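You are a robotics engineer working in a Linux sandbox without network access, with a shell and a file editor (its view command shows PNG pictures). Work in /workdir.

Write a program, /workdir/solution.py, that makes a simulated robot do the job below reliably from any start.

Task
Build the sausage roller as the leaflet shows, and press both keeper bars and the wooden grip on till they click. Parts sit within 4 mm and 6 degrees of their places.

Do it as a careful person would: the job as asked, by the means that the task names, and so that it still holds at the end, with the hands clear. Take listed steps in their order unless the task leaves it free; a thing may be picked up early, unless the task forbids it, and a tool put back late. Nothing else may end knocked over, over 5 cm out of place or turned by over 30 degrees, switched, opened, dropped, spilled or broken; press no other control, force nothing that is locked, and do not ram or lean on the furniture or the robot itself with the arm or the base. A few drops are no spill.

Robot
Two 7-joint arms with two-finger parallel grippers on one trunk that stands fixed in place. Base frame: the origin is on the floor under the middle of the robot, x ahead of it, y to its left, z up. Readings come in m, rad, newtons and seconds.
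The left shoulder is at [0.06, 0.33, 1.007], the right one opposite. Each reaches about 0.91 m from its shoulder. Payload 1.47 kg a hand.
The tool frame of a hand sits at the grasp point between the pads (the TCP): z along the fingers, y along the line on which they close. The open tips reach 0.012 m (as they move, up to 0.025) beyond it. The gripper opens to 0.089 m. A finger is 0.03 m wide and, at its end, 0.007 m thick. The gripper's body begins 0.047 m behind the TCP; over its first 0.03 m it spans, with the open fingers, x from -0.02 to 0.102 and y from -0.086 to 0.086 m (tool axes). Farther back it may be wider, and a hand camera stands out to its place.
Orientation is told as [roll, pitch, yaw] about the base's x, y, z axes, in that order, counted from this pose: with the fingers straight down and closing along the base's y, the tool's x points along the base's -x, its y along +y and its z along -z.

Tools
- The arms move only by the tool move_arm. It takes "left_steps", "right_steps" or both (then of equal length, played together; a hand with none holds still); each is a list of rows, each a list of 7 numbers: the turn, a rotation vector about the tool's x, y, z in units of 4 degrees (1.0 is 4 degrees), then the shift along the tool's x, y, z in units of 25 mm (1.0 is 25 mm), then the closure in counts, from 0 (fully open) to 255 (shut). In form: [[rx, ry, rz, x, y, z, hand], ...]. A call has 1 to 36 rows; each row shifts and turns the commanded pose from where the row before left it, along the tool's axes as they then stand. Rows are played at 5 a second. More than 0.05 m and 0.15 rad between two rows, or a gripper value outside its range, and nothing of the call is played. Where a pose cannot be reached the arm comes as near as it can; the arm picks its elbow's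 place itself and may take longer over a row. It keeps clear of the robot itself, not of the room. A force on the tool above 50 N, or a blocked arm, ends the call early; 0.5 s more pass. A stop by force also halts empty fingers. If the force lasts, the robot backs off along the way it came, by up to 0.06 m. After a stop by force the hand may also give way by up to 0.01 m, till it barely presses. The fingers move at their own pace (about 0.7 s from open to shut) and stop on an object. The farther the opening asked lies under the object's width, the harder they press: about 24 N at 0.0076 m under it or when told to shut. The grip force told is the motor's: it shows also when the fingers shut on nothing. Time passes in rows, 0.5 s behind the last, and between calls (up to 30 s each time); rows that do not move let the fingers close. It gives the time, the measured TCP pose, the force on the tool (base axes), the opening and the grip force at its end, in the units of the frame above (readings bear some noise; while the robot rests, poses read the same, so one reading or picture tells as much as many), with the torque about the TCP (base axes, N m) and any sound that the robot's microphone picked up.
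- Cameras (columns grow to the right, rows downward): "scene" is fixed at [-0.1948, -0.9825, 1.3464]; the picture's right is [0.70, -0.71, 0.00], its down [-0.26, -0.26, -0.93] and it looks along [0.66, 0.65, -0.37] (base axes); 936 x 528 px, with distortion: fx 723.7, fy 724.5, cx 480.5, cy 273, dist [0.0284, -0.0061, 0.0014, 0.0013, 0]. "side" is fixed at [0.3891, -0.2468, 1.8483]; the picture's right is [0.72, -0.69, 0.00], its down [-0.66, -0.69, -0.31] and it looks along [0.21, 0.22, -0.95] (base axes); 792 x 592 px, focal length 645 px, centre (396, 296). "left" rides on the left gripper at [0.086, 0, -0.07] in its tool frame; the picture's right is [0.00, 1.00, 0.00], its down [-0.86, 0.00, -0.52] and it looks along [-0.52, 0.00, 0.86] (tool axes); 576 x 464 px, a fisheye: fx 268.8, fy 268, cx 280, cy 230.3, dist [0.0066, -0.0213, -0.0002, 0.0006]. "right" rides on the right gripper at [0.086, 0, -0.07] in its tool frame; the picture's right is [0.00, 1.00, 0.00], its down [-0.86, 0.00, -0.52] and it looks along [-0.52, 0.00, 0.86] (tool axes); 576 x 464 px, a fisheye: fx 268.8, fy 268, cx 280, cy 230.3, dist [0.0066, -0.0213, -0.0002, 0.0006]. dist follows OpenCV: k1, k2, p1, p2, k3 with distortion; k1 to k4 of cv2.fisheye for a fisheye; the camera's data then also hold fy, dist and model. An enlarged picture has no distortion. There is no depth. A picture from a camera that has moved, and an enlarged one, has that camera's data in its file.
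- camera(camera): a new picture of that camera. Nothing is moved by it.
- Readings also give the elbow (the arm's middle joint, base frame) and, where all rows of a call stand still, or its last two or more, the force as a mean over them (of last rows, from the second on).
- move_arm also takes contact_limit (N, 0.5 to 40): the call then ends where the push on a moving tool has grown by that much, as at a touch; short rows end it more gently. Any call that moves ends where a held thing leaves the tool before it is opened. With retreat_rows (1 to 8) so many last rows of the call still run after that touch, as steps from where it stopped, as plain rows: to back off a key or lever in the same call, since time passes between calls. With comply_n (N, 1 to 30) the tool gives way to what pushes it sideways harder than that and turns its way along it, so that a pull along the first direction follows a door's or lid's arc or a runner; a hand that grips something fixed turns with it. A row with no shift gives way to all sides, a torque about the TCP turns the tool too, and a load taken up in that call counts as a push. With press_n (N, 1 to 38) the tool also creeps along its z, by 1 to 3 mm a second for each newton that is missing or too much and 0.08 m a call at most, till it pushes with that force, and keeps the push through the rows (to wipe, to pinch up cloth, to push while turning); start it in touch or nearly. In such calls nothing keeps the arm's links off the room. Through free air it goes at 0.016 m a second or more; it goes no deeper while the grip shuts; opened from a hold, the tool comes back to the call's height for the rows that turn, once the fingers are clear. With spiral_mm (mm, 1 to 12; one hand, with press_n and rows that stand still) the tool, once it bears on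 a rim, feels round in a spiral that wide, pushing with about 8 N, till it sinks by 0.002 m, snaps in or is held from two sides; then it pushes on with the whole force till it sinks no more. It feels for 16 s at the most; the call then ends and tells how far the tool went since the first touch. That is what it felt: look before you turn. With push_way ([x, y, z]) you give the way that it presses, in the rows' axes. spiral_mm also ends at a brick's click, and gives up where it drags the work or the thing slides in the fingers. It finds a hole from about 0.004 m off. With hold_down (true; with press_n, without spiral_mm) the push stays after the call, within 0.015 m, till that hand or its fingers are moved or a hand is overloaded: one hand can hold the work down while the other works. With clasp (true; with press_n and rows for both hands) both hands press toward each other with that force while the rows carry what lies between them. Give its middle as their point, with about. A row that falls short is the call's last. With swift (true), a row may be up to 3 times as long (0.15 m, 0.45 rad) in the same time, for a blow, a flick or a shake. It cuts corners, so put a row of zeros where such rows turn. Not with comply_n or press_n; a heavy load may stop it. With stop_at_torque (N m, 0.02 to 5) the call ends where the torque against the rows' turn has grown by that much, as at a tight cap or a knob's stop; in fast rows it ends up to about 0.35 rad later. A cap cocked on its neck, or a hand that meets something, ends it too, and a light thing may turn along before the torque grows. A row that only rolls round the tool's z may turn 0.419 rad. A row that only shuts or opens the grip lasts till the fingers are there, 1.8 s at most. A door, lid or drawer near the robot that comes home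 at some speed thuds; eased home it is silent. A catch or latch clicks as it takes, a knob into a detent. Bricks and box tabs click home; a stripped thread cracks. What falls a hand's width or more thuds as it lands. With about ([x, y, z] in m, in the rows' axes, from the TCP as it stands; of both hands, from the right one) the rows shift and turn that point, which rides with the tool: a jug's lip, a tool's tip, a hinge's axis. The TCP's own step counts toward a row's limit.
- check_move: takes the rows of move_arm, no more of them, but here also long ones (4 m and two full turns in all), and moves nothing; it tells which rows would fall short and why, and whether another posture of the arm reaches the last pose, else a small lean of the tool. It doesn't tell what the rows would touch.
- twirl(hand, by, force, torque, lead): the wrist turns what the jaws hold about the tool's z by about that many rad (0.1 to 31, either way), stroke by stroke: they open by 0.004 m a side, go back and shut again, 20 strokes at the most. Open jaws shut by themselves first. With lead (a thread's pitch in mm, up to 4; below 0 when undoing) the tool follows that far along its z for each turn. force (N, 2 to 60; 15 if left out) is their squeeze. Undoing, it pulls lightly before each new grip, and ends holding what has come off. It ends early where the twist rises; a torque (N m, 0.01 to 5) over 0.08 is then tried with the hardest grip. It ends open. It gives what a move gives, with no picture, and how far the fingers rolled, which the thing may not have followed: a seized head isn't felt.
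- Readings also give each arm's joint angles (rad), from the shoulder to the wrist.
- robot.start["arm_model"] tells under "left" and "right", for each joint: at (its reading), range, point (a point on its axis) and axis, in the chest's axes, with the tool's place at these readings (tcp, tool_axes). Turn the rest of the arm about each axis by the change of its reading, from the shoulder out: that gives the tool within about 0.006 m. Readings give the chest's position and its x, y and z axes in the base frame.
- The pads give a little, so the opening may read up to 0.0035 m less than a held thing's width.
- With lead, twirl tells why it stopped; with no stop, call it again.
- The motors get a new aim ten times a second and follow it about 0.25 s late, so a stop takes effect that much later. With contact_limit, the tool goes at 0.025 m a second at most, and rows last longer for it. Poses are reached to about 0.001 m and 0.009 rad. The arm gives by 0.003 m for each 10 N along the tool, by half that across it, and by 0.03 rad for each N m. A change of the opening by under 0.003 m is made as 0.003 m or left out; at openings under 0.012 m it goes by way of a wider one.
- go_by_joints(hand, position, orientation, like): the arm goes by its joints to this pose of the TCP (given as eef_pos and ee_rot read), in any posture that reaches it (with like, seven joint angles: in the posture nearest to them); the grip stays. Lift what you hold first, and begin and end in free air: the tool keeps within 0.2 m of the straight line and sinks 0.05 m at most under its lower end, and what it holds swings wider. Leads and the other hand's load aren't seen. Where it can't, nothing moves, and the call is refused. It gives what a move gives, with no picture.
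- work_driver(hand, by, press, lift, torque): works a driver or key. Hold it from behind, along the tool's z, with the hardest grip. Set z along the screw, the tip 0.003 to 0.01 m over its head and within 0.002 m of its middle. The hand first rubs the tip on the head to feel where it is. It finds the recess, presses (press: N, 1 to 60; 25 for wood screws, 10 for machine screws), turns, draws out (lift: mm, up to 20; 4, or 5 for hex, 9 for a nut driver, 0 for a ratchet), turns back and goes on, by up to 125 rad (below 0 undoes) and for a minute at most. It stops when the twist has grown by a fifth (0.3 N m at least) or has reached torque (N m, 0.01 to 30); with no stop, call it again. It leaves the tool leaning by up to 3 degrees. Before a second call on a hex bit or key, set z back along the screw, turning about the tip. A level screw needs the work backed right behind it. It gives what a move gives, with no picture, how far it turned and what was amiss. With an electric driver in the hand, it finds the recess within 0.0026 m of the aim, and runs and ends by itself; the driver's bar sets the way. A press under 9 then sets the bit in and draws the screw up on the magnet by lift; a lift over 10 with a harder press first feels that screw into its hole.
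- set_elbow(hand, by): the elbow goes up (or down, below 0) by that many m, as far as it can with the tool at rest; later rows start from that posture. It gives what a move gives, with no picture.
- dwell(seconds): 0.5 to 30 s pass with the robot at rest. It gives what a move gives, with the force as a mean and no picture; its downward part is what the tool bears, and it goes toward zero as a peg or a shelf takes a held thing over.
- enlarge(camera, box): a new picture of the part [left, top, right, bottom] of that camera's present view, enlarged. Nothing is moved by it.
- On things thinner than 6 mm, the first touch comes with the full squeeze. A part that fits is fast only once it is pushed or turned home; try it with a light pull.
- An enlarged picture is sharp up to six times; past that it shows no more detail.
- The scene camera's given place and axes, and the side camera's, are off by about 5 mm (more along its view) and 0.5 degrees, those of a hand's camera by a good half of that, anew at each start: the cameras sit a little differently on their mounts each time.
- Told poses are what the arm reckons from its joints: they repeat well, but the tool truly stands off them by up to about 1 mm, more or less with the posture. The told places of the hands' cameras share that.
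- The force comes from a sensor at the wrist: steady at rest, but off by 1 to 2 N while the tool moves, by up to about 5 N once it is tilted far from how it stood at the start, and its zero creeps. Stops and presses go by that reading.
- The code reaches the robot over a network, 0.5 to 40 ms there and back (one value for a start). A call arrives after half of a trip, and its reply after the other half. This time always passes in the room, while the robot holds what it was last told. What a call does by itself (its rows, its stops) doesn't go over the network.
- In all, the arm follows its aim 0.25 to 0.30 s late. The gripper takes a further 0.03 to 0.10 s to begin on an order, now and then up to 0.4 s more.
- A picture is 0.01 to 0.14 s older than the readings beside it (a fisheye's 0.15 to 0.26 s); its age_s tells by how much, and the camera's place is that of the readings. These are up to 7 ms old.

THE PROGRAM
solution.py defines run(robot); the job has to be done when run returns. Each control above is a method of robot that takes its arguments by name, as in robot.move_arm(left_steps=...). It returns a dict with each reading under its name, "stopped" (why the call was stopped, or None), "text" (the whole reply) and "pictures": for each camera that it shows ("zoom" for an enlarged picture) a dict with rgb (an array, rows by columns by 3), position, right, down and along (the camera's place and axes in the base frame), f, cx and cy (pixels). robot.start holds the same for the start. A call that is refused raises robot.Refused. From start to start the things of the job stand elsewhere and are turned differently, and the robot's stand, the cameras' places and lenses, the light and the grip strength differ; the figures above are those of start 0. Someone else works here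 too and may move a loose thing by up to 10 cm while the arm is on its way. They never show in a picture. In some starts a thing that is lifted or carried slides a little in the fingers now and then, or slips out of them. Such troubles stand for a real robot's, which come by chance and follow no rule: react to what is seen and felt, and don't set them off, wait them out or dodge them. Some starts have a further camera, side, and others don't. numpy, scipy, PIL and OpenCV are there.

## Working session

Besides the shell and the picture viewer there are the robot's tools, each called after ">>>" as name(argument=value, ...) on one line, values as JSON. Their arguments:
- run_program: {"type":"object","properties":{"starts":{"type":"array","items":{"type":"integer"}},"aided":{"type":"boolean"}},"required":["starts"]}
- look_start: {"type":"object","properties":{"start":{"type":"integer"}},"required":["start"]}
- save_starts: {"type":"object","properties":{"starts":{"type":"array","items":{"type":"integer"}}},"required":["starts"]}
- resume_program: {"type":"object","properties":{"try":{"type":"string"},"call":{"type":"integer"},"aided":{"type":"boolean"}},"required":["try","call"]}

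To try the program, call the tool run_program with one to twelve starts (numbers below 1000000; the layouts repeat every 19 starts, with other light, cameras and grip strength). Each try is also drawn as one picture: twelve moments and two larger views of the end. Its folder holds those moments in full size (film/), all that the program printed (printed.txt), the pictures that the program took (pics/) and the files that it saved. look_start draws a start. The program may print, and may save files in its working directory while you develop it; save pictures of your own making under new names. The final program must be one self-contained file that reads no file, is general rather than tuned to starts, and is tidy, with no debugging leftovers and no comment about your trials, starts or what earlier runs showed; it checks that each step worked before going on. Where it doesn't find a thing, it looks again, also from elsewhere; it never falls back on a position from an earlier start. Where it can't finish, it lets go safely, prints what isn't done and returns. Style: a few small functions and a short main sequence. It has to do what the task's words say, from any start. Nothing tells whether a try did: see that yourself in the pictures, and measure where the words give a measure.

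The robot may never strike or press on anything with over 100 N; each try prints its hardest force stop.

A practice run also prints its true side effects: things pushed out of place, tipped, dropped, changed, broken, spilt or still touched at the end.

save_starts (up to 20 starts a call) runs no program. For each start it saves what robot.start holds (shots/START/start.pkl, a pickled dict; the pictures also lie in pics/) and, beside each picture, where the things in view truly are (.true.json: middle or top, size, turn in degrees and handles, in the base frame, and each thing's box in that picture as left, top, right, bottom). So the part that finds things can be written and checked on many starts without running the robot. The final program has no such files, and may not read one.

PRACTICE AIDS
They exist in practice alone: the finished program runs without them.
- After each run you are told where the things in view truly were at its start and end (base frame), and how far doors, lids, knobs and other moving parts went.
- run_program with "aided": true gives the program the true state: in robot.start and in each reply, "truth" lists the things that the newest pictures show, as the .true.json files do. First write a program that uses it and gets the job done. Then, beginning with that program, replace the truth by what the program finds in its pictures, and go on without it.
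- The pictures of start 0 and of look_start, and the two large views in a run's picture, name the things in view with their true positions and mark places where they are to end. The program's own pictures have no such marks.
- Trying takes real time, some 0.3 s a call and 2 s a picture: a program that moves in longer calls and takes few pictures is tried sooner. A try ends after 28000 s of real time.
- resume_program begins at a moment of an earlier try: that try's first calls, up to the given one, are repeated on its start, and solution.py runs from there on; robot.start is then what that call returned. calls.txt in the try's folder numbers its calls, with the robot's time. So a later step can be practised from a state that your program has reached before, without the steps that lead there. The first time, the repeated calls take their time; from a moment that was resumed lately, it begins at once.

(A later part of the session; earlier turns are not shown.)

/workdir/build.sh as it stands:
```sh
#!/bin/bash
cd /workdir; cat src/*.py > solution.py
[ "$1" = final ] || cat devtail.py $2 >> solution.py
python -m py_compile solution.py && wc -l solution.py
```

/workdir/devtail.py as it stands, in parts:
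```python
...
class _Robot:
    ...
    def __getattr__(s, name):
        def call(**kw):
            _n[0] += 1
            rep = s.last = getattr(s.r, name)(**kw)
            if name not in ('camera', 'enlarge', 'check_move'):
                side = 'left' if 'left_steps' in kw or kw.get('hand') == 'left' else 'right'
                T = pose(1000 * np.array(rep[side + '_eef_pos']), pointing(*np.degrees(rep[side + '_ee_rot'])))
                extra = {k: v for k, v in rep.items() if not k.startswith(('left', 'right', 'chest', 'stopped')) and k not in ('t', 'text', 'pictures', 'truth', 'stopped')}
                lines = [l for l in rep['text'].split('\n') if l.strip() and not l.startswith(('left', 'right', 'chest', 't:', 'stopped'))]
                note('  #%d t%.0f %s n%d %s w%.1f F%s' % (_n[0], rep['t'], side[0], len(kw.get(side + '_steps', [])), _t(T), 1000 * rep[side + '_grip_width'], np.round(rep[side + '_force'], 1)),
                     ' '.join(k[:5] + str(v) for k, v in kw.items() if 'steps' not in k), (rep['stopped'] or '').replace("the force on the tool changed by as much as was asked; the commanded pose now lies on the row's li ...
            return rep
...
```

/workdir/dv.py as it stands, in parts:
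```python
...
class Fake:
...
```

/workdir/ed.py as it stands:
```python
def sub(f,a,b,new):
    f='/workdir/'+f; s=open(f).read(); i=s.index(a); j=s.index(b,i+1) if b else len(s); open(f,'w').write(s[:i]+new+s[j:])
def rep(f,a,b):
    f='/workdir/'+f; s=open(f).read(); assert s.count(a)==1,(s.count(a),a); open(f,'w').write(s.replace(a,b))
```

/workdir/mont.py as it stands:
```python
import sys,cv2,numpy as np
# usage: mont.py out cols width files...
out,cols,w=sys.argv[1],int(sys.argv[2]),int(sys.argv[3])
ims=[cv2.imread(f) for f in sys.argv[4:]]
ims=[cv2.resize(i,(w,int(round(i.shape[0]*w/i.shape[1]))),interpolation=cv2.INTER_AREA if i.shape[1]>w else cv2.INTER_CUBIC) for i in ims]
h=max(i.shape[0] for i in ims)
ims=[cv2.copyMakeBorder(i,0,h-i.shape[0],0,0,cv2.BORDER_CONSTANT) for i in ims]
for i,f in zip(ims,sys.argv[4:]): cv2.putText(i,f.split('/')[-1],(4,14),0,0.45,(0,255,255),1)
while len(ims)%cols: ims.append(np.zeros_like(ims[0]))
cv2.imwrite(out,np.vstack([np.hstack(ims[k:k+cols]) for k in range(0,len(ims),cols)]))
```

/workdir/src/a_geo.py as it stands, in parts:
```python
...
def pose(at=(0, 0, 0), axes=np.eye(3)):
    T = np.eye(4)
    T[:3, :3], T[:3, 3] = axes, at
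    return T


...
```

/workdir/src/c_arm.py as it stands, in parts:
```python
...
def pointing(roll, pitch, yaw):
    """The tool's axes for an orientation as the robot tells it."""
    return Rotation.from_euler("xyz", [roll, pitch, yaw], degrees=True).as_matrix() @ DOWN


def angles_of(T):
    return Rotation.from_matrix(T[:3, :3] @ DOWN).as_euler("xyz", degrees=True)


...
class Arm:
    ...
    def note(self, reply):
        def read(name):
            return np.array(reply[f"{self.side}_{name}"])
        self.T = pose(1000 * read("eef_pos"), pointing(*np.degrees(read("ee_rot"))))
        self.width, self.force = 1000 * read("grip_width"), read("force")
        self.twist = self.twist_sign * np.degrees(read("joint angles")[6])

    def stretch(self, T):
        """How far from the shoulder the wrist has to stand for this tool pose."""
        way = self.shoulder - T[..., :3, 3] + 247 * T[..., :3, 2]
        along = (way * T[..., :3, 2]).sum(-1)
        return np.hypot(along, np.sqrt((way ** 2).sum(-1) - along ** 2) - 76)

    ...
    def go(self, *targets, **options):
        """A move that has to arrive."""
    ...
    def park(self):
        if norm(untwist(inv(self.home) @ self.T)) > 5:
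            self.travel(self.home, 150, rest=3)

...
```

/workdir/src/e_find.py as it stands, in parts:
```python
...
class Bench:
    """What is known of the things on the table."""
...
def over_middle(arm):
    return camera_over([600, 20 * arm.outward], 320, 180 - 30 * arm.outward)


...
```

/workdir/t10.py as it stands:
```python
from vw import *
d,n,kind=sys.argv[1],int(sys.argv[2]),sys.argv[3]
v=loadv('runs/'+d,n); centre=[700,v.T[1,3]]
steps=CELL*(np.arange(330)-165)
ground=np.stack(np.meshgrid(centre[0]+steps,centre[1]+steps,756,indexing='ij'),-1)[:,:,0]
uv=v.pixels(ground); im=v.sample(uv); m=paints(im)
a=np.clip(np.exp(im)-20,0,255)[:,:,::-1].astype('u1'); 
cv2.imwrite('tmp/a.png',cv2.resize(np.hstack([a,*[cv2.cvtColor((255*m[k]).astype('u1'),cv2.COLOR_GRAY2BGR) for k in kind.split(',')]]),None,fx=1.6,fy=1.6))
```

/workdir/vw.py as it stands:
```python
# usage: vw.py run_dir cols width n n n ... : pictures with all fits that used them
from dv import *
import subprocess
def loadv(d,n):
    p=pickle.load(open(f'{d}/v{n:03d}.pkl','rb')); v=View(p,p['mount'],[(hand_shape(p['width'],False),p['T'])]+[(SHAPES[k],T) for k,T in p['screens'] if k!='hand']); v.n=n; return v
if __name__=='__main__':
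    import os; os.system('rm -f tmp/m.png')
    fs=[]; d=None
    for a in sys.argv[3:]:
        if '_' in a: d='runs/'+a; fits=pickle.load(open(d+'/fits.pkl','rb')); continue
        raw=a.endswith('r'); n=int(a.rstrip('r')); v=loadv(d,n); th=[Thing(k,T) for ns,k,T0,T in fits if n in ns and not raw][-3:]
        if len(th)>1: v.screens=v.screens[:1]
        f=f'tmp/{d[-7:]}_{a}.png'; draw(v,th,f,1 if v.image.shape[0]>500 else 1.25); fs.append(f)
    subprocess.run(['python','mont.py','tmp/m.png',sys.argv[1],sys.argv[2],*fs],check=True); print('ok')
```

>>> run_program(starts=[3,10,15,1,0,8], aided=true)

```text
start 3: the program ran to its end; ended at 437 s after 370 calls; force stops 0; side effects: sr grip is still touched; picture: runs/013_start3/film.png
truly, at the start (base frame, m): sausage roller frame middle [0.66, -0.001, 0.767], turned 4.0 degrees; notched side rail middle [0.663, 0.425, 0.764], turned 4.0 degrees; notched side rail middle [0.666, 0.38, 0.764], turned 4.0 degrees; steel roller middle [0.558, -0.327, 0.755], turned -94.0 degrees; steel roller middle [0.61, -0.331, 0.755], turned -94.0 degrees; steel roller middle [0.662, -0.335, 0.755], turned -94.0 degrees; steel roller middle [0.714, -0.339, 0.755], turned -94.0 degrees; steel roller middle [0.765, -0.342, 0.755], turned -94.0 degrees; black keeper bar middle [0.669, 0.335, 0.751], turned -86.0 degrees; black keeper bar middle [0.672, 0.29, 0.751], turned -86.0 degrees; wooden roller grip middle [0.577, 0.229, 0.758], turned 27.0 degrees
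truly, at the end (base frame, m): sausage roller frame middle [0.659, -0.001, 0.767], turned 4.0 degrees; notched side rail middle [0.716, 0.003, 0.765], turned -86.0 degrees; notched side rail middle [0.552, -0.009, 0.765], turned -86.0 degrees; steel roller middle [0.629, 0.077, 0.776], turned -176.0 degrees; steel roller middle [0.632, 0.037, 0.776], turned -176.0 degrees; steel roller middle [0.634, -0.003, 0.776], turned -176.0 degrees; steel roller middle [0.638, -0.042, 0.776], turned -176.0 degrees; steel roller middle [0.641, -0.083, 0.776], turned -176.0 degrees; black keeper bar middle [0.716, 0.003, 0.792], turned -176.0 degrees; black keeper bar middle [0.552, -0.009, 0.792], turned -176.0 degrees; wooden roller grip middle [0.749, 0.006, 0.931], turned 61.0 degrees; sausage roller leaflet middle [0.927, -0.058, 0.873], turned -92.0 degrees; roller rail tray middle [0.67, 0.33, 0.751], turned -86.0 degrees; roller tray middle [0.663, -0.335, 0.747], turned -94.0 degrees
Looking again: the right arm did not arrive (None)
Looking again: the right arm did not arrive (None)
Looking again: the right arm did not arrive (None)
Looking again: the right arm did not arrive (None)
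Looking again: the right arm did not arrive (None)
Looking again: the right arm did not arrive (None)
Looking again: the right arm did not arrive (None)
Looking again: the right arm did not arrive (None)
EXC Trouble('the right arm did not arrive (None)')
calls 370 cpu 42

start 10: the program ran to its end; ended at 351 s after 268 calls; force stops 0; side effects: none; picture: runs/013_start10/film.png
truly, at the start (base frame, m): sausage roller frame middle [0.685, -0.057, 0.767], turned 172.0 degrees; notched side rail middle [0.688, 0.367, 0.764], turned 3.0 degrees; notched side rail middle [0.69, 0.322, 0.764], turned 3.0 degrees; steel roller middle [0.621, -0.357, 0.755], turned -88.0 degrees; steel roller middle [0.673, -0.355, 0.755], turned -88.0 degrees; steel roller middle [0.725, -0.354, 0.755], turned -88.0 degrees; steel roller middle [0.777, -0.352, 0.755], turned -88.0 degrees; steel roller middle [0.829, -0.35, 0.755], turned -88.0 degrees; black keeper bar middle [0.692, 0.277, 0.751], turned -87.0 degrees; black keeper bar middle [0.694, 0.232, 0.751], turned -87.0 degrees; wooden roller grip middle [0.696, 0.184, 0.777], turned -87.0 degrees; roller rail tray middle [0.692, 0.274, 0.751], turned -87.0 degrees
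truly, at the end (base frame, m): sausage roller frame middle [0.685, -0.057, 0.767], turned 172.0 degrees; notched side rail middle [0.688, 0.366, 0.764], turned 4.0 degrees; notched side rail middle [0.791, -0.071, 0.765], turned -98.0 degrees; steel roller middle [0.621, -0.357, 0.755], turned -88.0 degrees; steel roller middle [0.673, -0.355, 0.755], turned -88.0 degrees; steel roller middle [0.725, -0.354, 0.755], turned -88.0 degrees; steel roller middle [0.777, -0.352, 0.755], turned -88.0 degrees; steel roller middle [0.829, -0.35, 0.755], turned -88.0 degrees; black keeper bar middle [0.689, 0.247, 0.751], turned -85.0 degrees; black keeper bar middle [0.694, 0.202, 0.751], turned -85.0 degrees; wooden roller grip middle [0.636, 0.175, 0.757], turned 100.0 degrees; roller tray middle [0.725, -0.354, 0.747], turned -88.0 degrees; roller rail tray middle [0.69, 0.243, 0.751], turned -85.0 degrees
Looking again: the held rail is not seen
Looking again: a rail is out of reach
Looking again: a rail is out of reach
Looking again: a rail is out of reach
Looking again: a rail is out of reach
Looking again: a rail is out of reach
Looking again: a rail is out of reach
Looking again: a rail is out of reach
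Not done; still to be fitted: rail, roller, roller, roller, roller, roller, bar, bar, grip
calls 268 cpu 127

start 15: the program ran to its end; ended at 554 s after 399 calls; force stops 0; side effects: none; picture: runs/013_start15/film.png
truly, at the start (base frame, m): sausage roller frame middle [0.655, -0.025, 0.767], turned -89.0 degrees; notched side rail middle [0.645, 0.393, 0.764], turned 7.0 degrees; notched side rail middle [0.65, 0.348, 0.764], turned 7.0 degrees; steel roller middle [0.558, -0.349, 0.755], turned -84.0 degrees; steel roller middle [0.609, -0.343, 0.755], turned -84.0 degrees; steel roller middle [0.661, -0.337, 0.755], turned -84.0 degrees; steel roller middle [0.713, -0.331, 0.755], turned -84.0 degrees; steel roller middle [0.904, -0.36, 0.751], turned -90.0 degrees; black keeper bar middle [0.656, 0.303, 0.751], turned -83.0 degrees; black keeper bar middle [0.661, 0.259, 0.751], turned -83.0 degrees; wooden roller grip middle [0.592, 0.212, 0.757], turned 122.0 degrees; roller rail tray middle [0.656, 0.3, 0.751], turned -83.0 degrees; roller tray middle [0.661, -0.337, 0.747], turned -84.0 degrees
truly, at the end (base frame, m): sausage roller frame middle [0.656, -0.025, 0.767], turned -89.0 degrees; notched side rail middle [0.656, -0.081, 0.765], turned 1.0 degrees; notched side rail middle [0.654, 0.083, 0.765], turned 1.0 degrees; steel roller middle [0.735, 0.002, 0.776], turned 91.0 degrees; steel roller middle [0.695, 0.001, 0.776], turned 91.0 degrees; steel roller middle [0.655, 0.001, 0.776], turned 91.0 degrees; steel roller middle [0.615, 0.0, 0.776], turned 91.0 degrees; steel roller middle [0.575, 0.0, 0.776], turned 91.0 degrees; black keeper bar middle [0.656, 0.303, 0.751], turned -83.0 degrees; black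 keeper bar middle [0.661, 0.258, 0.751], turned -83.0 degrees; wooden roller grip middle [0.592, 0.212, 0.757], turned 122.0 degrees; roller tray middle [0.662, -0.337, 0.747], turned -84.0 degrees; roller rail tray middle [0.656, 0.299, 0.751], turned -83.0 degrees
Looking again: the right arm did not arrive (stopped in row 17 (right hand): the held thing left the tool; the commanded pose is now the measured one)
Looking again: the right arm did not arrive (stopped in row 6 (right hand): the held thing left the tool; the commanded pose is now the measured one)
Looking again: no roller was found
Looking again: a roller did not stay in its seat
Looking again: the frame was not found
Looking again: the frame was not found
Looking again: the frame was not found
Looking again: the frame was not found
Not done; still to be fitted: roller, bar, bar, grip
calls 399 cpu 143

start 1: the program ran to its end; ended at 179 s after 92 calls; force stops 0; side effects: none; picture: runs/013_start1/film.png
truly, at the start (base frame, m): sausage roller frame middle [0.651, 0.014, 0.767], turned 3.0 degrees; notched side rail middle [0.677, 0.405, 0.764], turned 1.0 degrees; notched side rail middle [0.678, 0.36, 0.764], turned 1.0 degrees; steel roller middle [0.556, -0.29, 0.755], turned -94.0 degrees; steel roller middle [0.608, -0.285, 0.755], turned -94.0 degrees; steel roller middle [0.66, -0.288, 0.755], turned -94.0 degrees; steel roller middle [0.712, -0.292, 0.755], turned -94.0 degrees; steel roller middle [0.882, -0.391, 0.751], turned 78.0 degrees; black keeper bar middle [0.678, 0.315, 0.751], turned -89.0 degrees; black keeper bar middle [0.679, 0.27, 0.751], turned -89.0 degrees; wooden roller grip middle [0.642, 0.207, 0.758], turned -13.0 degrees; roller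 rail tray middle [0.678, 0.312, 0.751], turned -89.0 degrees
truly, at the end (base frame, m): sausage roller frame middle [0.651, 0.014, 0.767], turned 3.0 degrees; notched side rail middle [0.677, 0.405, 0.764], turned 1.0 degrees; notched side rail middle [0.678, 0.36, 0.764], turned 1.0 degrees; steel roller middle [0.556, -0.29, 0.755], turned -94.0 degrees; steel roller middle [0.608, -0.285, 0.755], turned -94.0 degrees; steel roller middle [0.66, -0.288, 0.755], turned -94.0 degrees; steel roller middle [0.712, -0.292, 0.755], turned -94.0 degrees; steel roller middle [0.882, -0.391, 0.751], turned 78.0 degrees; black keeper bar middle [0.678, 0.315, 0.751], turned -89.0 degrees; black keeper bar middle [0.679, 0.27, 0.751], turned -89.0 degrees; wooden roller grip middle [0.642, 0.207, 0.758], turned -13.0 degrees; roller tray middle [0.66, -0.288, 0.747], turned -94.0 degrees; roller rail tray middle [0.678, 0.312, 0.751], turned -89.0 degrees
Looking again: the frame was not found
Looking again: the frame was not found
Looking again: the frame was not found
Looking again: the frame was not found
Looking again: the frame was not found
Looking again: the frame was not found
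Looking again: the frame was not found
Looking again: the frame was not found
Not done; still to be fitted: rail, rail, roller, roller, roller, roller, roller, bar, bar, grip
calls 92 cpu 42

start 0: the program ran to its end; ended at 528 s after 425 calls; force stops 0; side effects: none; picture: runs/013_start0/film.png
truly, at the start (base frame, m): sausage roller frame middle [0.663, 0.014, 0.767], turned -101.0 degrees; notched side rail middle [0.64, 0.432, 0.764], turned 0.0 degrees; notched side rail middle [0.64, 0.387, 0.764], turned 0.0 degrees; steel roller middle [0.559, -0.356, 0.755], turned -82.0 degrees; steel roller middle [0.611, -0.349, 0.755], turned -82.0 degrees; steel roller middle [0.662, -0.341, 0.755], turned -82.0 degrees; steel roller middle [0.714, -0.334, 0.755], turned -82.0 degrees; steel roller middle [0.852, -0.415, 0.751], turned 78.0 degrees; black keeper bar middle [0.64, 0.342, 0.751], turned -90.0 degrees; black keeper bar middle [0.641, 0.297, 0.751], turned -90.0 degrees; wooden roller grip middle [0.618, 0.235, 0.758], turned 168.0 degrees; roller rail tray middle [0.64, 0.339, 0.751], turned -90.0 degrees; roller tray middle [0.662, -0.341, 0.747], turned -82.0 degrees
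truly, at the end (base frame, m): sausage roller frame middle [0.663, 0.014, 0.767], turned -101.0 degrees; notched side rail middle [0.653, -0.041, 0.765], turned -11.0 degrees; notched side rail middle [0.683, 0.12, 0.765], turned -11.0 degrees; steel roller middle [0.747, 0.025, 0.776], turned 80.0 degrees; steel roller middle [0.707, 0.032, 0.776], turned 80.0 degrees; steel roller middle [0.629, 0.047, 0.776], turned 80.0 degrees; steel roller middle [0.589, 0.055, 0.776], turned 80.0 degrees; steel roller middle [0.668, 0.041, 0.776], turned 80.0 degrees; black keeper bar middle [0.653, -0.041, 0.792], turned -101.0 degrees; black keeper bar middle [0.683, 0.12, 0.792], turned -100.0 degrees; wooden roller grip middle [0.644, -0.088, 0.779], turned 53.0 degrees; roller rail tray middle [0.64, 0.338, 0.751], turned -90.0 degrees; roller tray middle [0.662, -0.341, 0.747], turned -82.0 degrees
Looking again: no roller was found
The sausage roller is built.
calls 425 cpu 67

start 8: the program ran to its end; ended at 126 s after 96 calls; force stops 0; side effects: sr rail1 is still touched; picture: runs/013_start8/film.png
truly, at the start (base frame, m): sausage roller frame middle [0.654, -0.016, 0.767], turned 89.0 degrees; notched side rail middle [0.68, 0.403, 0.764], turned 0.0 degrees; notched side rail middle [0.68, 0.358, 0.764], turned 0.0 degrees; steel roller middle [0.568, -0.315, 0.755], turned -89.0 degrees; steel roller middle [0.62, -0.313, 0.755], turned -89.0 degrees; steel roller middle [0.672, -0.312, 0.755], turned -89.0 degrees; steel roller middle [0.724, -0.311, 0.755], turned -89.0 degrees; steel roller middle [0.776, -0.31, 0.755], turned -89.0 degrees; black keeper bar middle [0.68, 0.313, 0.751], turned -90.0 degrees; black keeper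 bar middle [0.68, 0.268, 0.751], turned -90.0 degrees; wooden roller grip middle [0.519, 0.184, 0.753], turned 172.0 degrees; roller rail tray middle [0.68, 0.31, 0.751], turned -90.0 degrees; roller tray middle [0.673, -0.312, 0.747], turned -89.0 degrees
truly, at the end (base frame, m): sausage roller frame middle [0.654, -0.016, 0.767], turned 89.0 degrees; notched side rail middle [0.68, 0.403, 0.764], turned 0.0 degrees; notched side rail middle [0.662, -0.052, 0.949], turned 1.0 degrees; steel roller middle [0.568, -0.315, 0.755], turned -89.0 degrees; steel roller middle [0.62, -0.313, 0.755], turned -89.0 degrees; steel roller middle [0.672, -0.312, 0.755], turned -89.0 degrees; steel roller middle [0.724, -0.311, 0.755], turned -89.0 degrees; steel roller middle [0.776, -0.31, 0.755], turned -89.0 degrees; black keeper bar middle [0.68, 0.313, 0.751], turned -90.0 degrees; black keeper bar middle [0.68, 0.268, 0.751], turned -90.0 degrees; wooden roller grip middle [0.519, 0.184, 0.753], turned 172.0 degrees; roller tray middle [0.673, -0.312, 0.747], turned -89.0 degrees; sausage roller leaflet middle [0.93, 0.0, 0.873], turned -90.0 degrees; roller rail tray middle [0.68, 0.31, 0.751], turned -90.0 degrees
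Looking again: the left arm did not arrive (None)
Looking again: the left arm did not arrive (None)
Looking again: the left arm did not arrive (None)
Looking again: the left arm did not arrive (None)
Looking again: the left arm did not arrive (None)
Looking again: the left arm did not arrive (None)
Looking again: the left arm did not arrive (None)
Looking again: the left arm did not arrive (None)
EXC Trouble('the left arm did not arrive (None)')
calls 96 cpu 19
```

```bash
cd /workdir && cat > tr.sh <<'EOF'
#!/bin/bash
# tr.sh run k before after : context of the k-th trouble
n=$(grep -n TROUBLE runs/$1/log.txt | sed -n ${2:-1}p | cut -d: -f1)
sed -n "$((n-${3:-8})),$((n+${4:-0}))p" runs/$1/log.txt | cut -c1-${5:-190}
EOF
chmod +x tr.sh; for s in 3 8; do ./tr.sh 013_start$s 1 5; echo; done; grep -E "^ *(9[0-9]|5[0-9])[ .:]" runs/013_start8/calls.txt | head -3 | cut -c1-300; ./tr.sh 013_start1 1 8;  ./tr.sh 013_start10 1 14 0
```

```text
    fit [323, 324] frame (633.4,-1.0,740.4|-0.2,-0.1,4.3) moved [-0.59  1.97 -0.74 -0.05  0.02  0.33] 0.66
    astray 6.3 1.3
  #325 t398 r n3 (756.5,1.1,853.5|0.3,20.2,-156.2) w26.8 F[-0.3  0.  -0.2]    
  #326 t398 r n2 (756.5,1.1,853.5|0.3,20.2,-156.2) w26.8 F[-0.2 -0.2  0. ]    
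  #327 t399 r n4 (756.5,0.9,853.6|0.3,20.3,-156.2) w26.8 F[ 0.2 -0.1  0. ]    
TROUBLE the right arm did not arrive (None)

  #52 t85 l n2 (671.7,357.3,782.8|0.0,20.0,179.9) w3.9 F[-0.1 -0.4  0.2]    
  #53 t86 l n4 (671.4,357.2,807.9|0.0,20.0,179.9) w3.9 F[-0.3 -0.2 -0.6]    
  #54 t90 l n20 (644.9,-70.2,851.1|0.2,20.0,178.9) w3.9 F[-0.3 -0.1 -0.5]    
  #55 t91 l n2 (645.1,-69.8,851.2|0.2,19.9,178.8) w3.9 F[-0.2 -0.1 -0.6]    
  #56 t92 l n9 (645.1,-69.8,851.0|0.2,20.0,178.8) w3.9 F[-0.4 -0.2 -0.6]    
TROUBLE the left arm did not arrive (None)

50 80.4 s move_arm
51 83.8 s move_arm
52 84.9 s move_arm
    fit [5, 7, 9, 11] frame (625.7,13.3,740.0|0.0,-0.0,3.2) moved [ 0. -0.  0.  0. -0.  0.] 0.80
CALIBRATE #12
  #14 t38 r n12 (557.7,-44.2,959.9|0.0,25.1,-150.0) w88.8 F[ 0.  -0.1 -0.1]    
    detect 15 
  #16 t42 r n8 (558.5,-194.4,960.5|0.0,25.1,-150.0) w88.8 F[ 0.2  0.2 -0.1]    
    detect 17 
  #18 t46 r n11 (557.9,76.0,959.3|0.0,24.8,-150.0) w88.8 F[0.2 0.1 0. ]    
    detect 19 
TROUBLE the frame was not found
    fit [52, 53, 54] rail (638.8,205.1,855.3|1.2,7.8,91.7) moved [0.34 0.41 7.21 1.43 0.39 2.17] 0.39
    fit [52, 53, 54] rail (638.8,206.2,857.3|1.4,6.3,91.7) moved [ 0.81 -0.02  2.09  0.22 -1.54  0.02] 0.40
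    fit [52, 53, 54] rail (638.5,197.4,856.4|0.8,-2.1,91.1) moved [ 3.45  0.71  0.44  1.27 -1.51  1.51] 0.38
    fit [52, 53, 54] rail (638.6,195.3,853.8|1.3,-1.2,91.2) moved [-2.14 -0.09 -2.46  0.58  0.9   0.14] 0.40
    fit [52, 53, 54] rail (638.9,198.1,847.5|1.1,-7.6,91.6) moved [2.64 0.3  2.33 1.82 1.02 2.01] 0.42
    fit [52, 53, 54] rail (638.9,196.6,849.9|1.3,-6.4,91.6) moved [-1.24  0.08  2.6   0.2   1.18 -0.02] 0.39
    fit [52, 53, 54] rail (639.6,189.8,867.4|1.2,6.4,91.9) moved [-3.74 -0.48 -0.27  1.39 -1.    2.3 ] 0.44
    fit [52, 53, 54] rail (639.6,186.4,864.3|1.4,7.8,91.9) moved [-3.03  0.05 -3.47  0.27  1.42  0.02] 0.48
    fit [52, 53, 54] rail (638.7,188.7,850.4|0.2,-1.7,91.0) moved [-0.05  0.49  0.62  0.65 -1.16  1.46] 0.39
    fit [52, 53, 54] rail (638.7,188.8,850.6|0.7,-1.9,91.1) moved [ 0.1  -0.    0.24  0.55 -0.21  0.1 ] 0.40
    fit [52, 53, 54] rail (638.8,185.6,840.9|1.0,-9.9,91.2) moved [-4.79  0.35  2.97  1.64 -1.27  1.56] 0.36
    fit [52, 53, 54] rail (639.1,185.8,841.3|1.3,-9.5,91.5) moved [ 0.27 -0.32  0.39  0.43  0.35  0.38] 0.41
    fit [52, 53, 54] rail (640.0,187.9,863.3|-2.1,4.5,87.4) moved [-0.82 -0.87  2.22 -1.34 -2.83 -2.18] 0.31
    fit [52, 53, 54] rail (640.2,187.1,864.4|-3.0,7.1,87.3) moved [-0.88 -0.26  1.04 -0.89  2.53  0.01] 0.31
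TROUBLE the held rail is not seen
```

```bash
cd /workdir && cat > t11.py <<'EOF'
from dv import *
a=Arm(Fake(8),'left'); b=Arm(Fake(3),'right')
print(a.stretch(pose([645.1,-69.8,851],pointing(0,20,178.8))), a.stretch(pose([645.1,-124,837],pointing(0,20,178.8))), b.stretch(pose([756.5,1.1,853.5],pointing(0,20.2,-156.2))))
for s in (8,3,16,0,1):
    st=Fake(s).start; print(s,np.array(st['chest position']),Arm(Fake(s),'left').shoulder,Arm(Fake(s),'right').shoulder, np.array(st['chest axes']).ravel())
m=Fake(8).start['arm_model']['left']; print(np.degrees(m['range']), np.array(m['point'])*1000, np.array(m['axis']))
EOF
python t11.py; grep -E "^  #(3[0-9]|4[0-9]) " runs/013_start8/log.txt | cut -c1-100 | tail -8; grep -E "^  #(319|32[0-2]) " runs/013_start3/log.txt | cut -c1-100;  python t10.py 013_start1 15 dark && python vw.py 2 528 013_start10 52 54 013_start15 399r 013_start1 15r >/dev/null; ls runs/013_start15/v3* | tail -2
```

```text
569.034895688286 602.6118110830746 616.7773592183839
8 [ 0.   -0.    1.01] [  60.1  329.9 1007.2] [  60.1 -330.1 1007.2] [1. 0. 0. 0. 1. 0. 0. 0. 1.]
3 [ 0.   -0.    1.01] [  60.1  329.9 1006.9] [  60.1 -330.1 1006.9] [1. 0. 0. 0. 1. 0. 0. 0. 1.]
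16 [-0.    0.    1.01] [  60.   330.  1007.2] [  60.  -330.  1007.2] [1. 0. 0. 0. 1. 0. 0. 0. 1.]
0 [0.   0.   1.01] [  60.  330. 1007.] [  60. -330. 1007.] [1. 0. 0. 0. 1. 0. 0. 0. 1.]
1 [ 0.   -0.    1.01] [  60.1  329.9 1006.9] [  60.1 -330.1 1006.9] [1. 0. 0. 0. 1. 0. 0. 0. 1.]
[[-175.  175.]
 [-116.  118.]
 [-175.  175.]
 [  -3.  181.]
 [-175.  175.]
 [ -95.  178.]
 [-175.  175.]] [[ 60.  330.    0. ]
 [ 60.  330.    0. ]
 [ 27.  417.9 277.5]
 [ 73.9 397.6 289.6]
 [388.3 241.2 291.8]
 [388.3 241.2 291.8]
 [454.6 203.9 194.8]] [[ 0.    0.   -1.  ]
 [ 0.94  0.35  0.  ]
 [ 0.11 -0.3  -0.95]
 [ 0.44  0.87 -0.22]
 [-0.85  0.48  0.21]
 [ 0.49  0.87  0.  ]
 [-0.   -0.    1.  ]]
  #32 t70 l n12 (571.8,350.1,980.4|0.1,24.8,-180.0) w88.8 F[-0.1 -0.2  0.3]    
  #39 t74 r n4 (571.2,-349.6,979.7|0.2,25.0,179.9) w88.8 F[ 0.7  0.2 -0.6]    
  #46 t79 l n9 (655.6,357.2,824.0|-0.1,20.1,179.9) w19.5 F[-0.3 -0.1  0.2]    
  #319 t389 r n4 (633.4,166.7,898.7|-39.8,49.4,-148.1) w26.8 F[-0.5  0.2 -0.4]    
  #320 t393 r n15 (751.8,8.4,887.6|-1.0,20.8,-155.8) w26.8 F[-0.2 -0.3 -0.1]    
  #321 t394 r n2 (751.8,8.4,887.5|-1.0,20.8,-155.8) w26.8 F[-0.1 -0.2  0. ]    
  #322 t396 r n7 (756.5,1.1,853.5|0.3,20.2,-156.2) w26.8 F[-0.1 -0.2  0. ]    
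runs/013_start15/v394.pkl
runs/013_start15/v396.pklTraceback (most recent call last):
  File "/workdir/vw.py", line 11, in <module>
    raw=a.endswith('r'); n=int(a.rstrip('r')); v=loadv(d,n); th=[Thing(k,T) for ns,k,T0,T in fits if n in ns and not raw][-3:]
                                                 ~~~~~^^^^^
  File "/workdir/vw.py", line 5, in loadv
    p=pickle.load(open(f'{d}/v{n:03d}.pkl','rb')); v=View(p,p['mount'],[(hand_shape(p['width'],False),p['T'])]+[(SHAPES[k],T) for k,T in p['screens'] if k!='hand']); v.n=n; return v
                  ~~~~^^^^^^^^^^^^^^^^^^^^^^^^^^
FileNotFoundError: [Errno 2] No such file or directory: 'runs/013_start15/v399.pkl'
```

```bash
cd /workdir && cat > p.py <<'EOF'
from ed import *
rep('devtail.py',"np.round(rep[side + '_force'], 1)),","np.round(rep[side + '_force'], 1)), 'q' + ','.join('%d' % q for q in np.degrees(rep[side + '_joint angles'])),")
EOF
python p.py; cat > dev_probe.py <<'EOF'
def _run(robot):
    print(robot.start['text'][:900])
    for side in ('left','right'):
        print(side, np.degrees(robot.start[side+'_joint angles']).round(), robot.start[side+'_elbow'])
    r = robot.check_move(left_steps=[[0,0,0,0,-1,0,255],[0,0,0,0,-1,0,255]]); print(r['text'][:600])
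    r = robot.check_move(left_steps=[[0,0,0,0,1,0,255],[0,0,0,0,1,0,255]]); print(r['text'][:600])
    print(robot.start.keys())
EOF
./build.sh dev dev_probe.py
```

```text
1217 solution.py
```

>>> resume_program(try="013_start8", call=56, aided=true)

```text
start 8: the program ran to its end; ended at 92 s after 2 calls; force stops 0; side effects: sr rail1 is still touched; picture: runs/014_start8/film.png
truly, at the start (base frame, m): sausage roller frame middle [0.654, -0.016, 0.767], turned 89.0 degrees; notched side rail middle [0.68, 0.403, 0.764], turned 0.0 degrees; notched side rail middle [0.68, 0.358, 0.764], turned 0.0 degrees; steel roller middle [0.568, -0.315, 0.755], turned -89.0 degrees; steel roller middle [0.62, -0.313, 0.755], turned -89.0 degrees; steel roller middle [0.672, -0.312, 0.755], turned -89.0 degrees; steel roller middle [0.724, -0.311, 0.755], turned -89.0 degrees; steel roller middle [0.776, -0.31, 0.755], turned -89.0 degrees; black keeper bar middle [0.68, 0.313, 0.751], turned -90.0 degrees; black keeper bar middle [0.68, 0.268, 0.751], turned -90.0 degrees; wooden roller grip middle [0.519, 0.184, 0.753], turned 172.0 degrees; roller rail tray middle [0.68, 0.31, 0.751], turned -90.0 degrees; roller tray middle [0.673, -0.312, 0.747], turned -89.0 degrees
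truly, at the end (base frame, m): sausage roller frame middle [0.654, -0.016, 0.767], turned 89.0 degrees; notched side rail middle [0.68, 0.403, 0.764], turned 0.0 degrees; notched side rail middle [0.654, -0.07, 0.832], turned -1.0 degrees; steel roller middle [0.568, -0.315, 0.755], turned -89.0 degrees; steel roller middle [0.62, -0.313, 0.755], turned -89.0 degrees; steel roller middle [0.672, -0.312, 0.755], turned -89.0 degrees; steel roller middle [0.724, -0.311, 0.755], turned -89.0 degrees; steel roller middle [0.776, -0.31, 0.755], turned -89.0 degrees; black keeper bar middle [0.68, 0.313, 0.751], turned -90.0 degrees; black keeper bar middle [0.68, 0.268, 0.751], turned -90.0 degrees; wooden roller grip middle [0.519, 0.184, 0.753], turned 172.0 degrees; roller tray middle [0.673, -0.312, 0.747], turned -89.0 degrees; sausage roller leaflet middle [0.93, 0.0, 0.873], turned -90.0 degrees; roller rail tray middle [0.68, 0.31, 0.751], turned -90.0 degrees
t: 91.6
left_eef_pos: [0.6453, -0.0696, 0.851]
left_ee_rot: [0.003, 0.349, 3.121]
left_force: [-0.4, -0.2, -0.6]
left_ft_torque: [0.02, -0.03, 0.01]
left_grip_width: 0.0039
left_grasp_force: 26.3
left_joint angles: [3.056, -1.405, -1.593, 1.318, -1.73, 1.464, 1.225]
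left_elbow: [0.3529, 0.3019, 1.0541]
left hand out of reach, approached as far as the arm can: row 1 (row 1: joint 1 at its end (1 is at the shoulder); short by 0.009 m and 0.0 rad)
right_eef_pos: [0.572, -0.3499, 0.98]
right_ee_rot: [0.003, 0.436, 3.141]
right_force: [0.0, -0.3, -0.4]
right_ft_torque: [0.03, -0.02, 0.02]
right_grip_width: 0.0888
right_grasp_force: 0.0
right_joint angles: [1.121, -0.304, -1.126, 2.292, -0.476, 0.585, 0.302]
right_elbow: [0.0739, -0.4101, 1.293]
left joints allow a turn about the tool's z of: [4.189, -1.745]
chest position: [0.0001, -0.0001, 1.0072]
chest axes: [[1.0, 0.0, 0.0], [0.0, 1.0, 0.0
left [175. -81. -91.  76. -99.  84.  70.] [0.3529, 0.3019, 1.0541]
right [ 64. -17. -65. 131. -27.  34.  17.] [0.0739, -0.4101, 1.293]
every row is in reach
left hand would fall short: row 1, 2 (row 1: joint 1 at its end (1 is at the shoulder); short by 0.025 m and 0.0 rad; another posture of the arm reaches the last pose)
dict_keys(['stopped', 'text', 't', 'left_eef_pos', 'left_ee_rot', 'left_force', 'left_ft_torque', 'left_grip_width', 'left_grasp_force', 'left_joint angles', 'left_elbow', 'left hand out of reach, approached as far as the arm can', 'right_eef_pos', 'right_ee_rot', 'right_force', 'right_ft_torque', 'right_grip_width', 'right_grasp_force', 'right_joint angles', 'right_elbow', "left joints allow a turn about the tool's z of", 'chest position', 'chest axes', 'truth', 'pictures', 'arm_model'])
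calls 2 cpu 0
```

```bash
cd /workdir && cat > dev_probe.py <<'EOF'
def _run(robot):
    b = Bench(robot)
    for arm in b.arms:
        note(arm.side, np.degrees(robot.start[arm.side+'_joint angles']).round())
        arm.park()
        try:
            q = np.array(robot.last[arm.side+'_joint angles']); q[:3] = q[0]-np.pi, -q[1], q[2]+np.pi
            r = robot.go_by_joints(hand=arm.side, position=(arm.home[:3,3]/1000).tolist(), orientation=np.radians(angles_of(arm.home)).tolist(), like=q.tolist())
            arm.note(r); arm.aim = arm.T
        except robot.Refused as e: note('refused', e)
        o = arm.outward
        for T in (over_middle(arm), pose([645,-124*o,850],pointing(0,20,179)), pose([756,-5*o,850],pointing(0,20,156*o)), pose([540,300*o,850],pointing(0,30,180)), pose([560,300*o,850],pointing(0,0,90)), pose([640,-180*o,870],pointing(0,45,90*o)),arm.home):
            try: arm.go(T, rest=1)
            except Trouble: pass
EOF
./build.sh dev dev_probe.py
```

```text
1224 solution.py
```

>>> run_program(starts=[8], aided=true)

```text
start 8: the program ran to its end; ended at 68 s after 18 calls; force stops 0; side effects: none; picture: runs/015_start8/film.png
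truly, at the start (base frame, m): sausage roller frame middle [0.654, -0.016, 0.767], turned 89.0 degrees; notched side rail middle [0.68, 0.403, 0.764], turned 0.0 degrees; notched side rail middle [0.68, 0.358, 0.764], turned 0.0 degrees; steel roller middle [0.568, -0.315, 0.755], turned -89.0 degrees; steel roller middle [0.62, -0.313, 0.755], turned -89.0 degrees; steel roller middle [0.672, -0.312, 0.755], turned -89.0 degrees; steel roller middle [0.724, -0.311, 0.755], turned -89.0 degrees; steel roller middle [0.776, -0.31, 0.755], turned -89.0 degrees; black keeper bar middle [0.68, 0.313, 0.751], turned -90.0 degrees; black keeper bar middle [0.68, 0.268, 0.751], turned -90.0 degrees; wooden roller grip middle [0.519, 0.184, 0.753], turned 172.0 degrees; roller rail tray middle [0.68, 0.31, 0.751], turned -90.0 degrees; roller tray middle [0.673, -0.312, 0.747], turned -89.0 degrees
truly, at the end (base frame, m): sausage roller frame middle [0.654, -0.016, 0.767], turned 89.0 degrees; notched side rail middle [0.68, 0.403, 0.764], turned 0.0 degrees; notched side rail middle [0.68, 0.358, 0.764], turned 0.0 degrees; steel roller middle [0.568, -0.315, 0.755], turned -89.0 degrees; steel roller middle [0.62, -0.313, 0.755], turned -89.0 degrees; steel roller middle [0.672, -0.312, 0.755], turned -89.0 degrees; steel roller middle [0.724, -0.311, 0.755], turned -89.0 degrees; steel roller middle [0.776, -0.31, 0.755], turned -89.0 degrees; black keeper bar middle [0.68, 0.313, 0.751], turned -90.0 degrees; black keeper bar middle [0.68, 0.268, 0.751], turned -90.0 degrees; wooden roller grip middle [0.519, 0.184, 0.753], turned 172.0 degrees; roller tray middle [0.673, -0.312, 0.747], turned -89.0 degrees; roller rail tray middle [0.68, 0.31, 0.751], turned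 -90.0 degrees
calls 18 cpu 0
```

```bash
cd /workdir && cut -c1-230 runs/015_start8/log.txt; python t10.py 013_start1 15 dark && python vw.py 2 528 013_start10 52 54 013_start15 396r 013_start1 15r && python -c "
import cv2,numpy as np
a=cv2.imread('tmp/a.png');b=cv2.imread('tmp/m.png');w=max(a.shape[1],b.shape[1]);f=lambda i:cv2.copyMakeBorder(i,0,0,0,w-i.shape[1],0);cv2.imwrite('tmp/m.png',cv2.resize(np.vstack([f(a),f(b)]),None,fx=.8,fy=.8,interpolation=cv2.INTER_AREA))"
```

```text
left [  69.  -19.  -44.  116.  -13.   78. -151.]
  #1 t7 l n31 (571.7,349.7,980.2|0.1,25.0,-179.8) w88.8 F[-0.2 -0.2  0.1] q33,-9,-35,132,-8,30,3    
  #2 t11 l n0 (571.3,350.1,980.0|-0.3,24.9,179.6) w88.8 F[-0.2 -0.1  0. ] q-138,10,137,132,-11,30,5 handleft posit[0.5716408086366971, 0.35, 0.9802132843977344] orien[0.0, 0.43633231299858233, 3.141592653589793] like[-2.5515926535
  #3 t14 l n10 (560.0,43.7,961.4|0.0,25.1,150.5) w88.8 F[-0.4 -0.1  0.1] q-120,-6,150,120,6,28,-3    
  #4 t16 l n8 (646.8,-124.4,851.4|0.3,20.2,179.0) w88.8 F[0.  0.1 0.4] q-120,-55,148,65,15,48,33    
  #5 t18 l n6 (755.8,-4.7,850.3|0.2,20.1,156.1) w88.8 F[-0.3  0.1  0.1] q-139,-59,152,57,29,48,-10    
  #6 t21 l n12 (539.7,299.8,850.7|0.0,29.7,179.9) w88.8 F[-0.1 -0.3  0.1] q-116,-6,127,148,32,-1,-20    
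  #7 t25 l n17 (560.6,299.6,850.1|-0.0,-0.1,89.9) w88.8 F[-0.2 -0.1  0. ] q-141,-17,143,118,14,47,-96    
  #8 t28 l n15 (639.8,-180.7,870.4|-0.2,45.1,89.9) w88.8 F[-0.4 -0.1 -0.3] q-130,-57,150,63,77,58,-94    
  #9 t32 l n17 (572.0,351.0,980.6|0.0,25.2,180.0) w88.8 F[-0.3 -0.2  0.2] q-73,-20,67,130,35,35,-27    
right [  82.  -30.  -48.  120.  -22.   81. -139.]
  #10 t39 r n31 (571.4,-349.4,979.8|-0.1,25.1,180.0) w88.8 F[-0.1  0.   0.1] q38,-10,-40,132,-10,30,4    
  #11 t43 r n0 (571.4,-349.9,979.6|0.2,24.9,-179.8) w88.8 F[ 0.4  0.2 -0.2] q-134,11,133,132,-13,30,7 handright posit[0.5716408086366971, -0.35, 0.9802132843977344] orien[0.0, 0.43633231299858233, 3.141592653589793] like[-2.471592
  #12 t46 r n10 (559.4,-43.8,961.7|0.0,25.1,-150.1) w88.8 F[ 0.1  0.2 -0.2] q-116,-6,145,120,7,28,-5    
  #13 t48 r n8 (645.6,124.1,851.2|-0.1,20.2,179.0) w88.8 F[0.2 0.  0.2] q-120,-56,147,64,16,49,35    
  #14 t50 r n6 (756.2,4.1,850.4|0.1,19.9,-156.0) w88.8 F[ 0.3 -0.5 -0.5] q-138,-59,150,56,30,49,-11    
  #15 t53 r n12 (538.7,-299.3,849.6|-0.2,30.1,179.9) w88.8 F[ 0.   0.4 -0.3] q-118,-6,129,148,37,-2,-24    
  #16 t57 r n18 (559.5,-299.6,849.2|0.0,-0.1,89.7) w88.8 F[ 0.1 -0.1 -0.6] q-111,-41,105,116,46,60,61    
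  #17 t64 r n32 (639.7,180.4,869.4|-0.1,44.9,-90.0) w88.8 F[ 0.3  0.  -0.4] q-130,-57,150,63,77,59,-94    
  #18 t68 r n17 (571.0,-350.4,980.2|0.0,25.0,-180.0) w88.8 F[0.2 0.1 0. ] q-73,-20,67,130,35,35,-27    
ok
```

View /workdir/tmp/m.png

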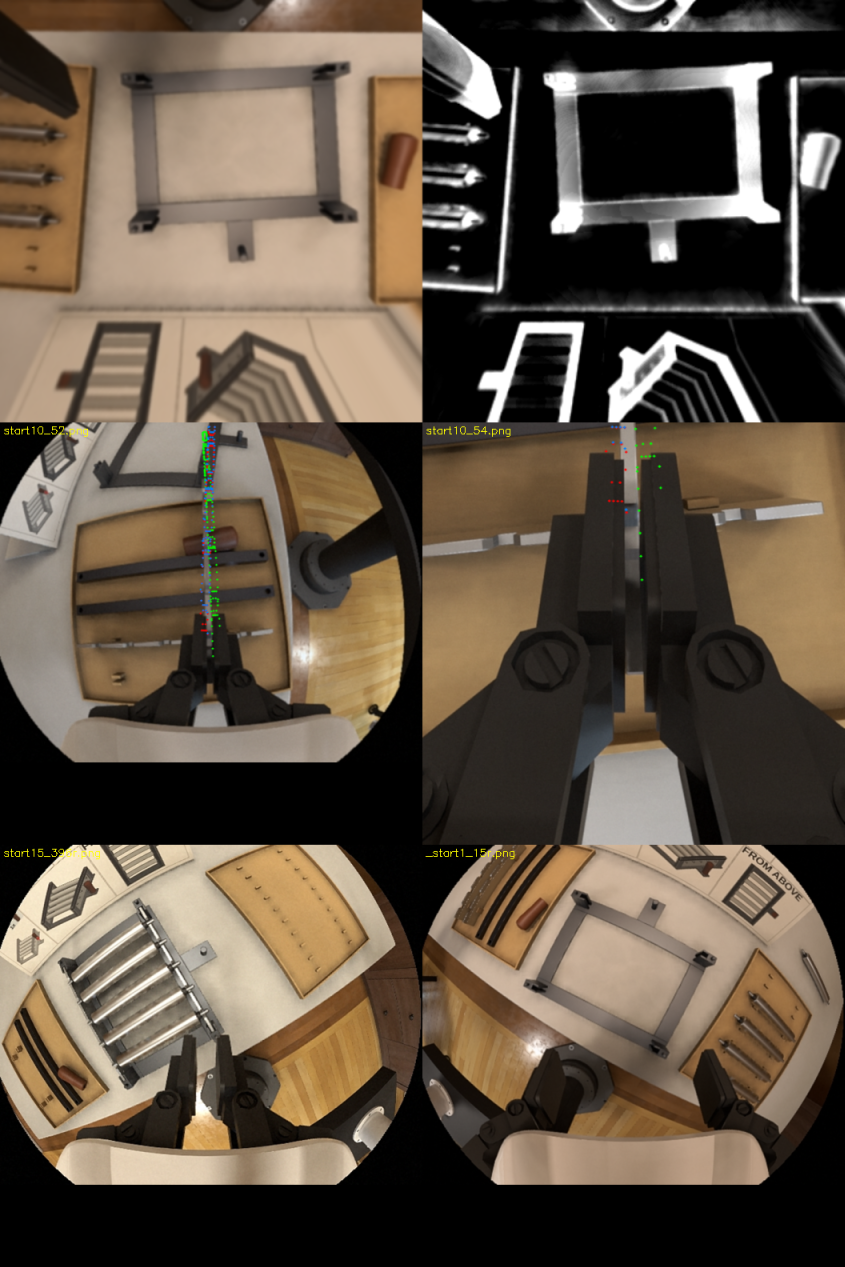

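```bash
cd /workdir && cat > dev_probe.py <<'EOF'
def _run(robot):
    b = Bench(robot)
    for arm in b.arms:
        arm.park()
        try:
            r = robot.go_by_joints(hand=arm.side, position=(arm.home[:3,3]/1000).tolist(), orientation=np.radians(angles_of(arm.home)).tolist(), like=np.radians([0,0,0,130,0,30,0] if arm.outward>0 else [-60,15,60,130,-10,30,0]).tolist())
            arm.note(r); arm.aim = arm.T
        except robot.Refused as e: note('refused', e)
        o = arm.outward
        for T in 2*(over_middle(arm), pose([600,20*o,930],pointing(0,0,60*o)), pose([600,20*o,930],pointing(0,0,-120*o)), arm.home, pose([650,400*o,800],pointing(0,20,180)),pose([645,-124*o,850],pointing(0,20,179)), pose([560,350*o,800],pointing(0,0,-90*o)), pose([740,0,820],pointing(20*o,0,-90*o)), pose([540,300*o,850],pointing(0,30,180)), pose([640,-180*o,870],pointing(0,45,90*o)),arm.home):
            try: arm.go(T, rest=1)
            except Trouble: pass
EOF
./build.sh dev dev_probe.py
```

```text
1222 solution.py
```

>>> run_program(starts=[8], aided=true)

```text
start 8: the program ran to its end; ended at 181 s after 48 calls; force stops 0; side effects: none; picture: runs/016_start8/film.png
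truly, at the start (base frame, m): sausage roller frame middle [0.654, -0.016, 0.767], turned 89.0 degrees; notched side rail middle [0.68, 0.403, 0.764], turned 0.0 degrees; notched side rail middle [0.68, 0.358, 0.764], turned 0.0 degrees; steel roller middle [0.568, -0.315, 0.755], turned -89.0 degrees; steel roller middle [0.62, -0.313, 0.755], turned -89.0 degrees; steel roller middle [0.672, -0.312, 0.755], turned -89.0 degrees; steel roller middle [0.724, -0.311, 0.755], turned -89.0 degrees; steel roller middle [0.776, -0.31, 0.755], turned -89.0 degrees; black keeper bar middle [0.68, 0.313, 0.751], turned -90.0 degrees; black keeper bar middle [0.68, 0.268, 0.751], turned -90.0 degrees; wooden roller grip middle [0.519, 0.184, 0.753], turned 172.0 degrees; roller rail tray middle [0.68, 0.31, 0.751], turned -90.0 degrees; roller tray middle [0.673, -0.312, 0.747], turned -89.0 degrees
truly, at the end (base frame, m): sausage roller frame middle [0.654, -0.016, 0.767], turned 89.0 degrees; notched side rail middle [0.68, 0.403, 0.764], turned 0.0 degrees; notched side rail middle [0.68, 0.358, 0.764], turned 0.0 degrees; steel roller middle [0.568, -0.315, 0.755], turned -89.0 degrees; steel roller middle [0.62, -0.313, 0.755], turned -89.0 degrees; steel roller middle [0.672, -0.312, 0.755], turned -89.0 degrees; steel roller middle [0.724, -0.311, 0.755], turned -89.0 degrees; steel roller middle [0.776, -0.31, 0.755], turned -89.0 degrees; black keeper bar middle [0.68, 0.313, 0.751], turned -90.0 degrees; black keeper bar middle [0.68, 0.268, 0.751], turned -90.0 degrees; wooden roller grip middle [0.519, 0.184, 0.753], turned 172.0 degrees; roller tray middle [0.673, -0.312, 0.747], turned -89.0 degrees; roller rail tray middle [0.68, 0.31, 0.751], turned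 -90.0 degrees
calls 48 cpu 0
```

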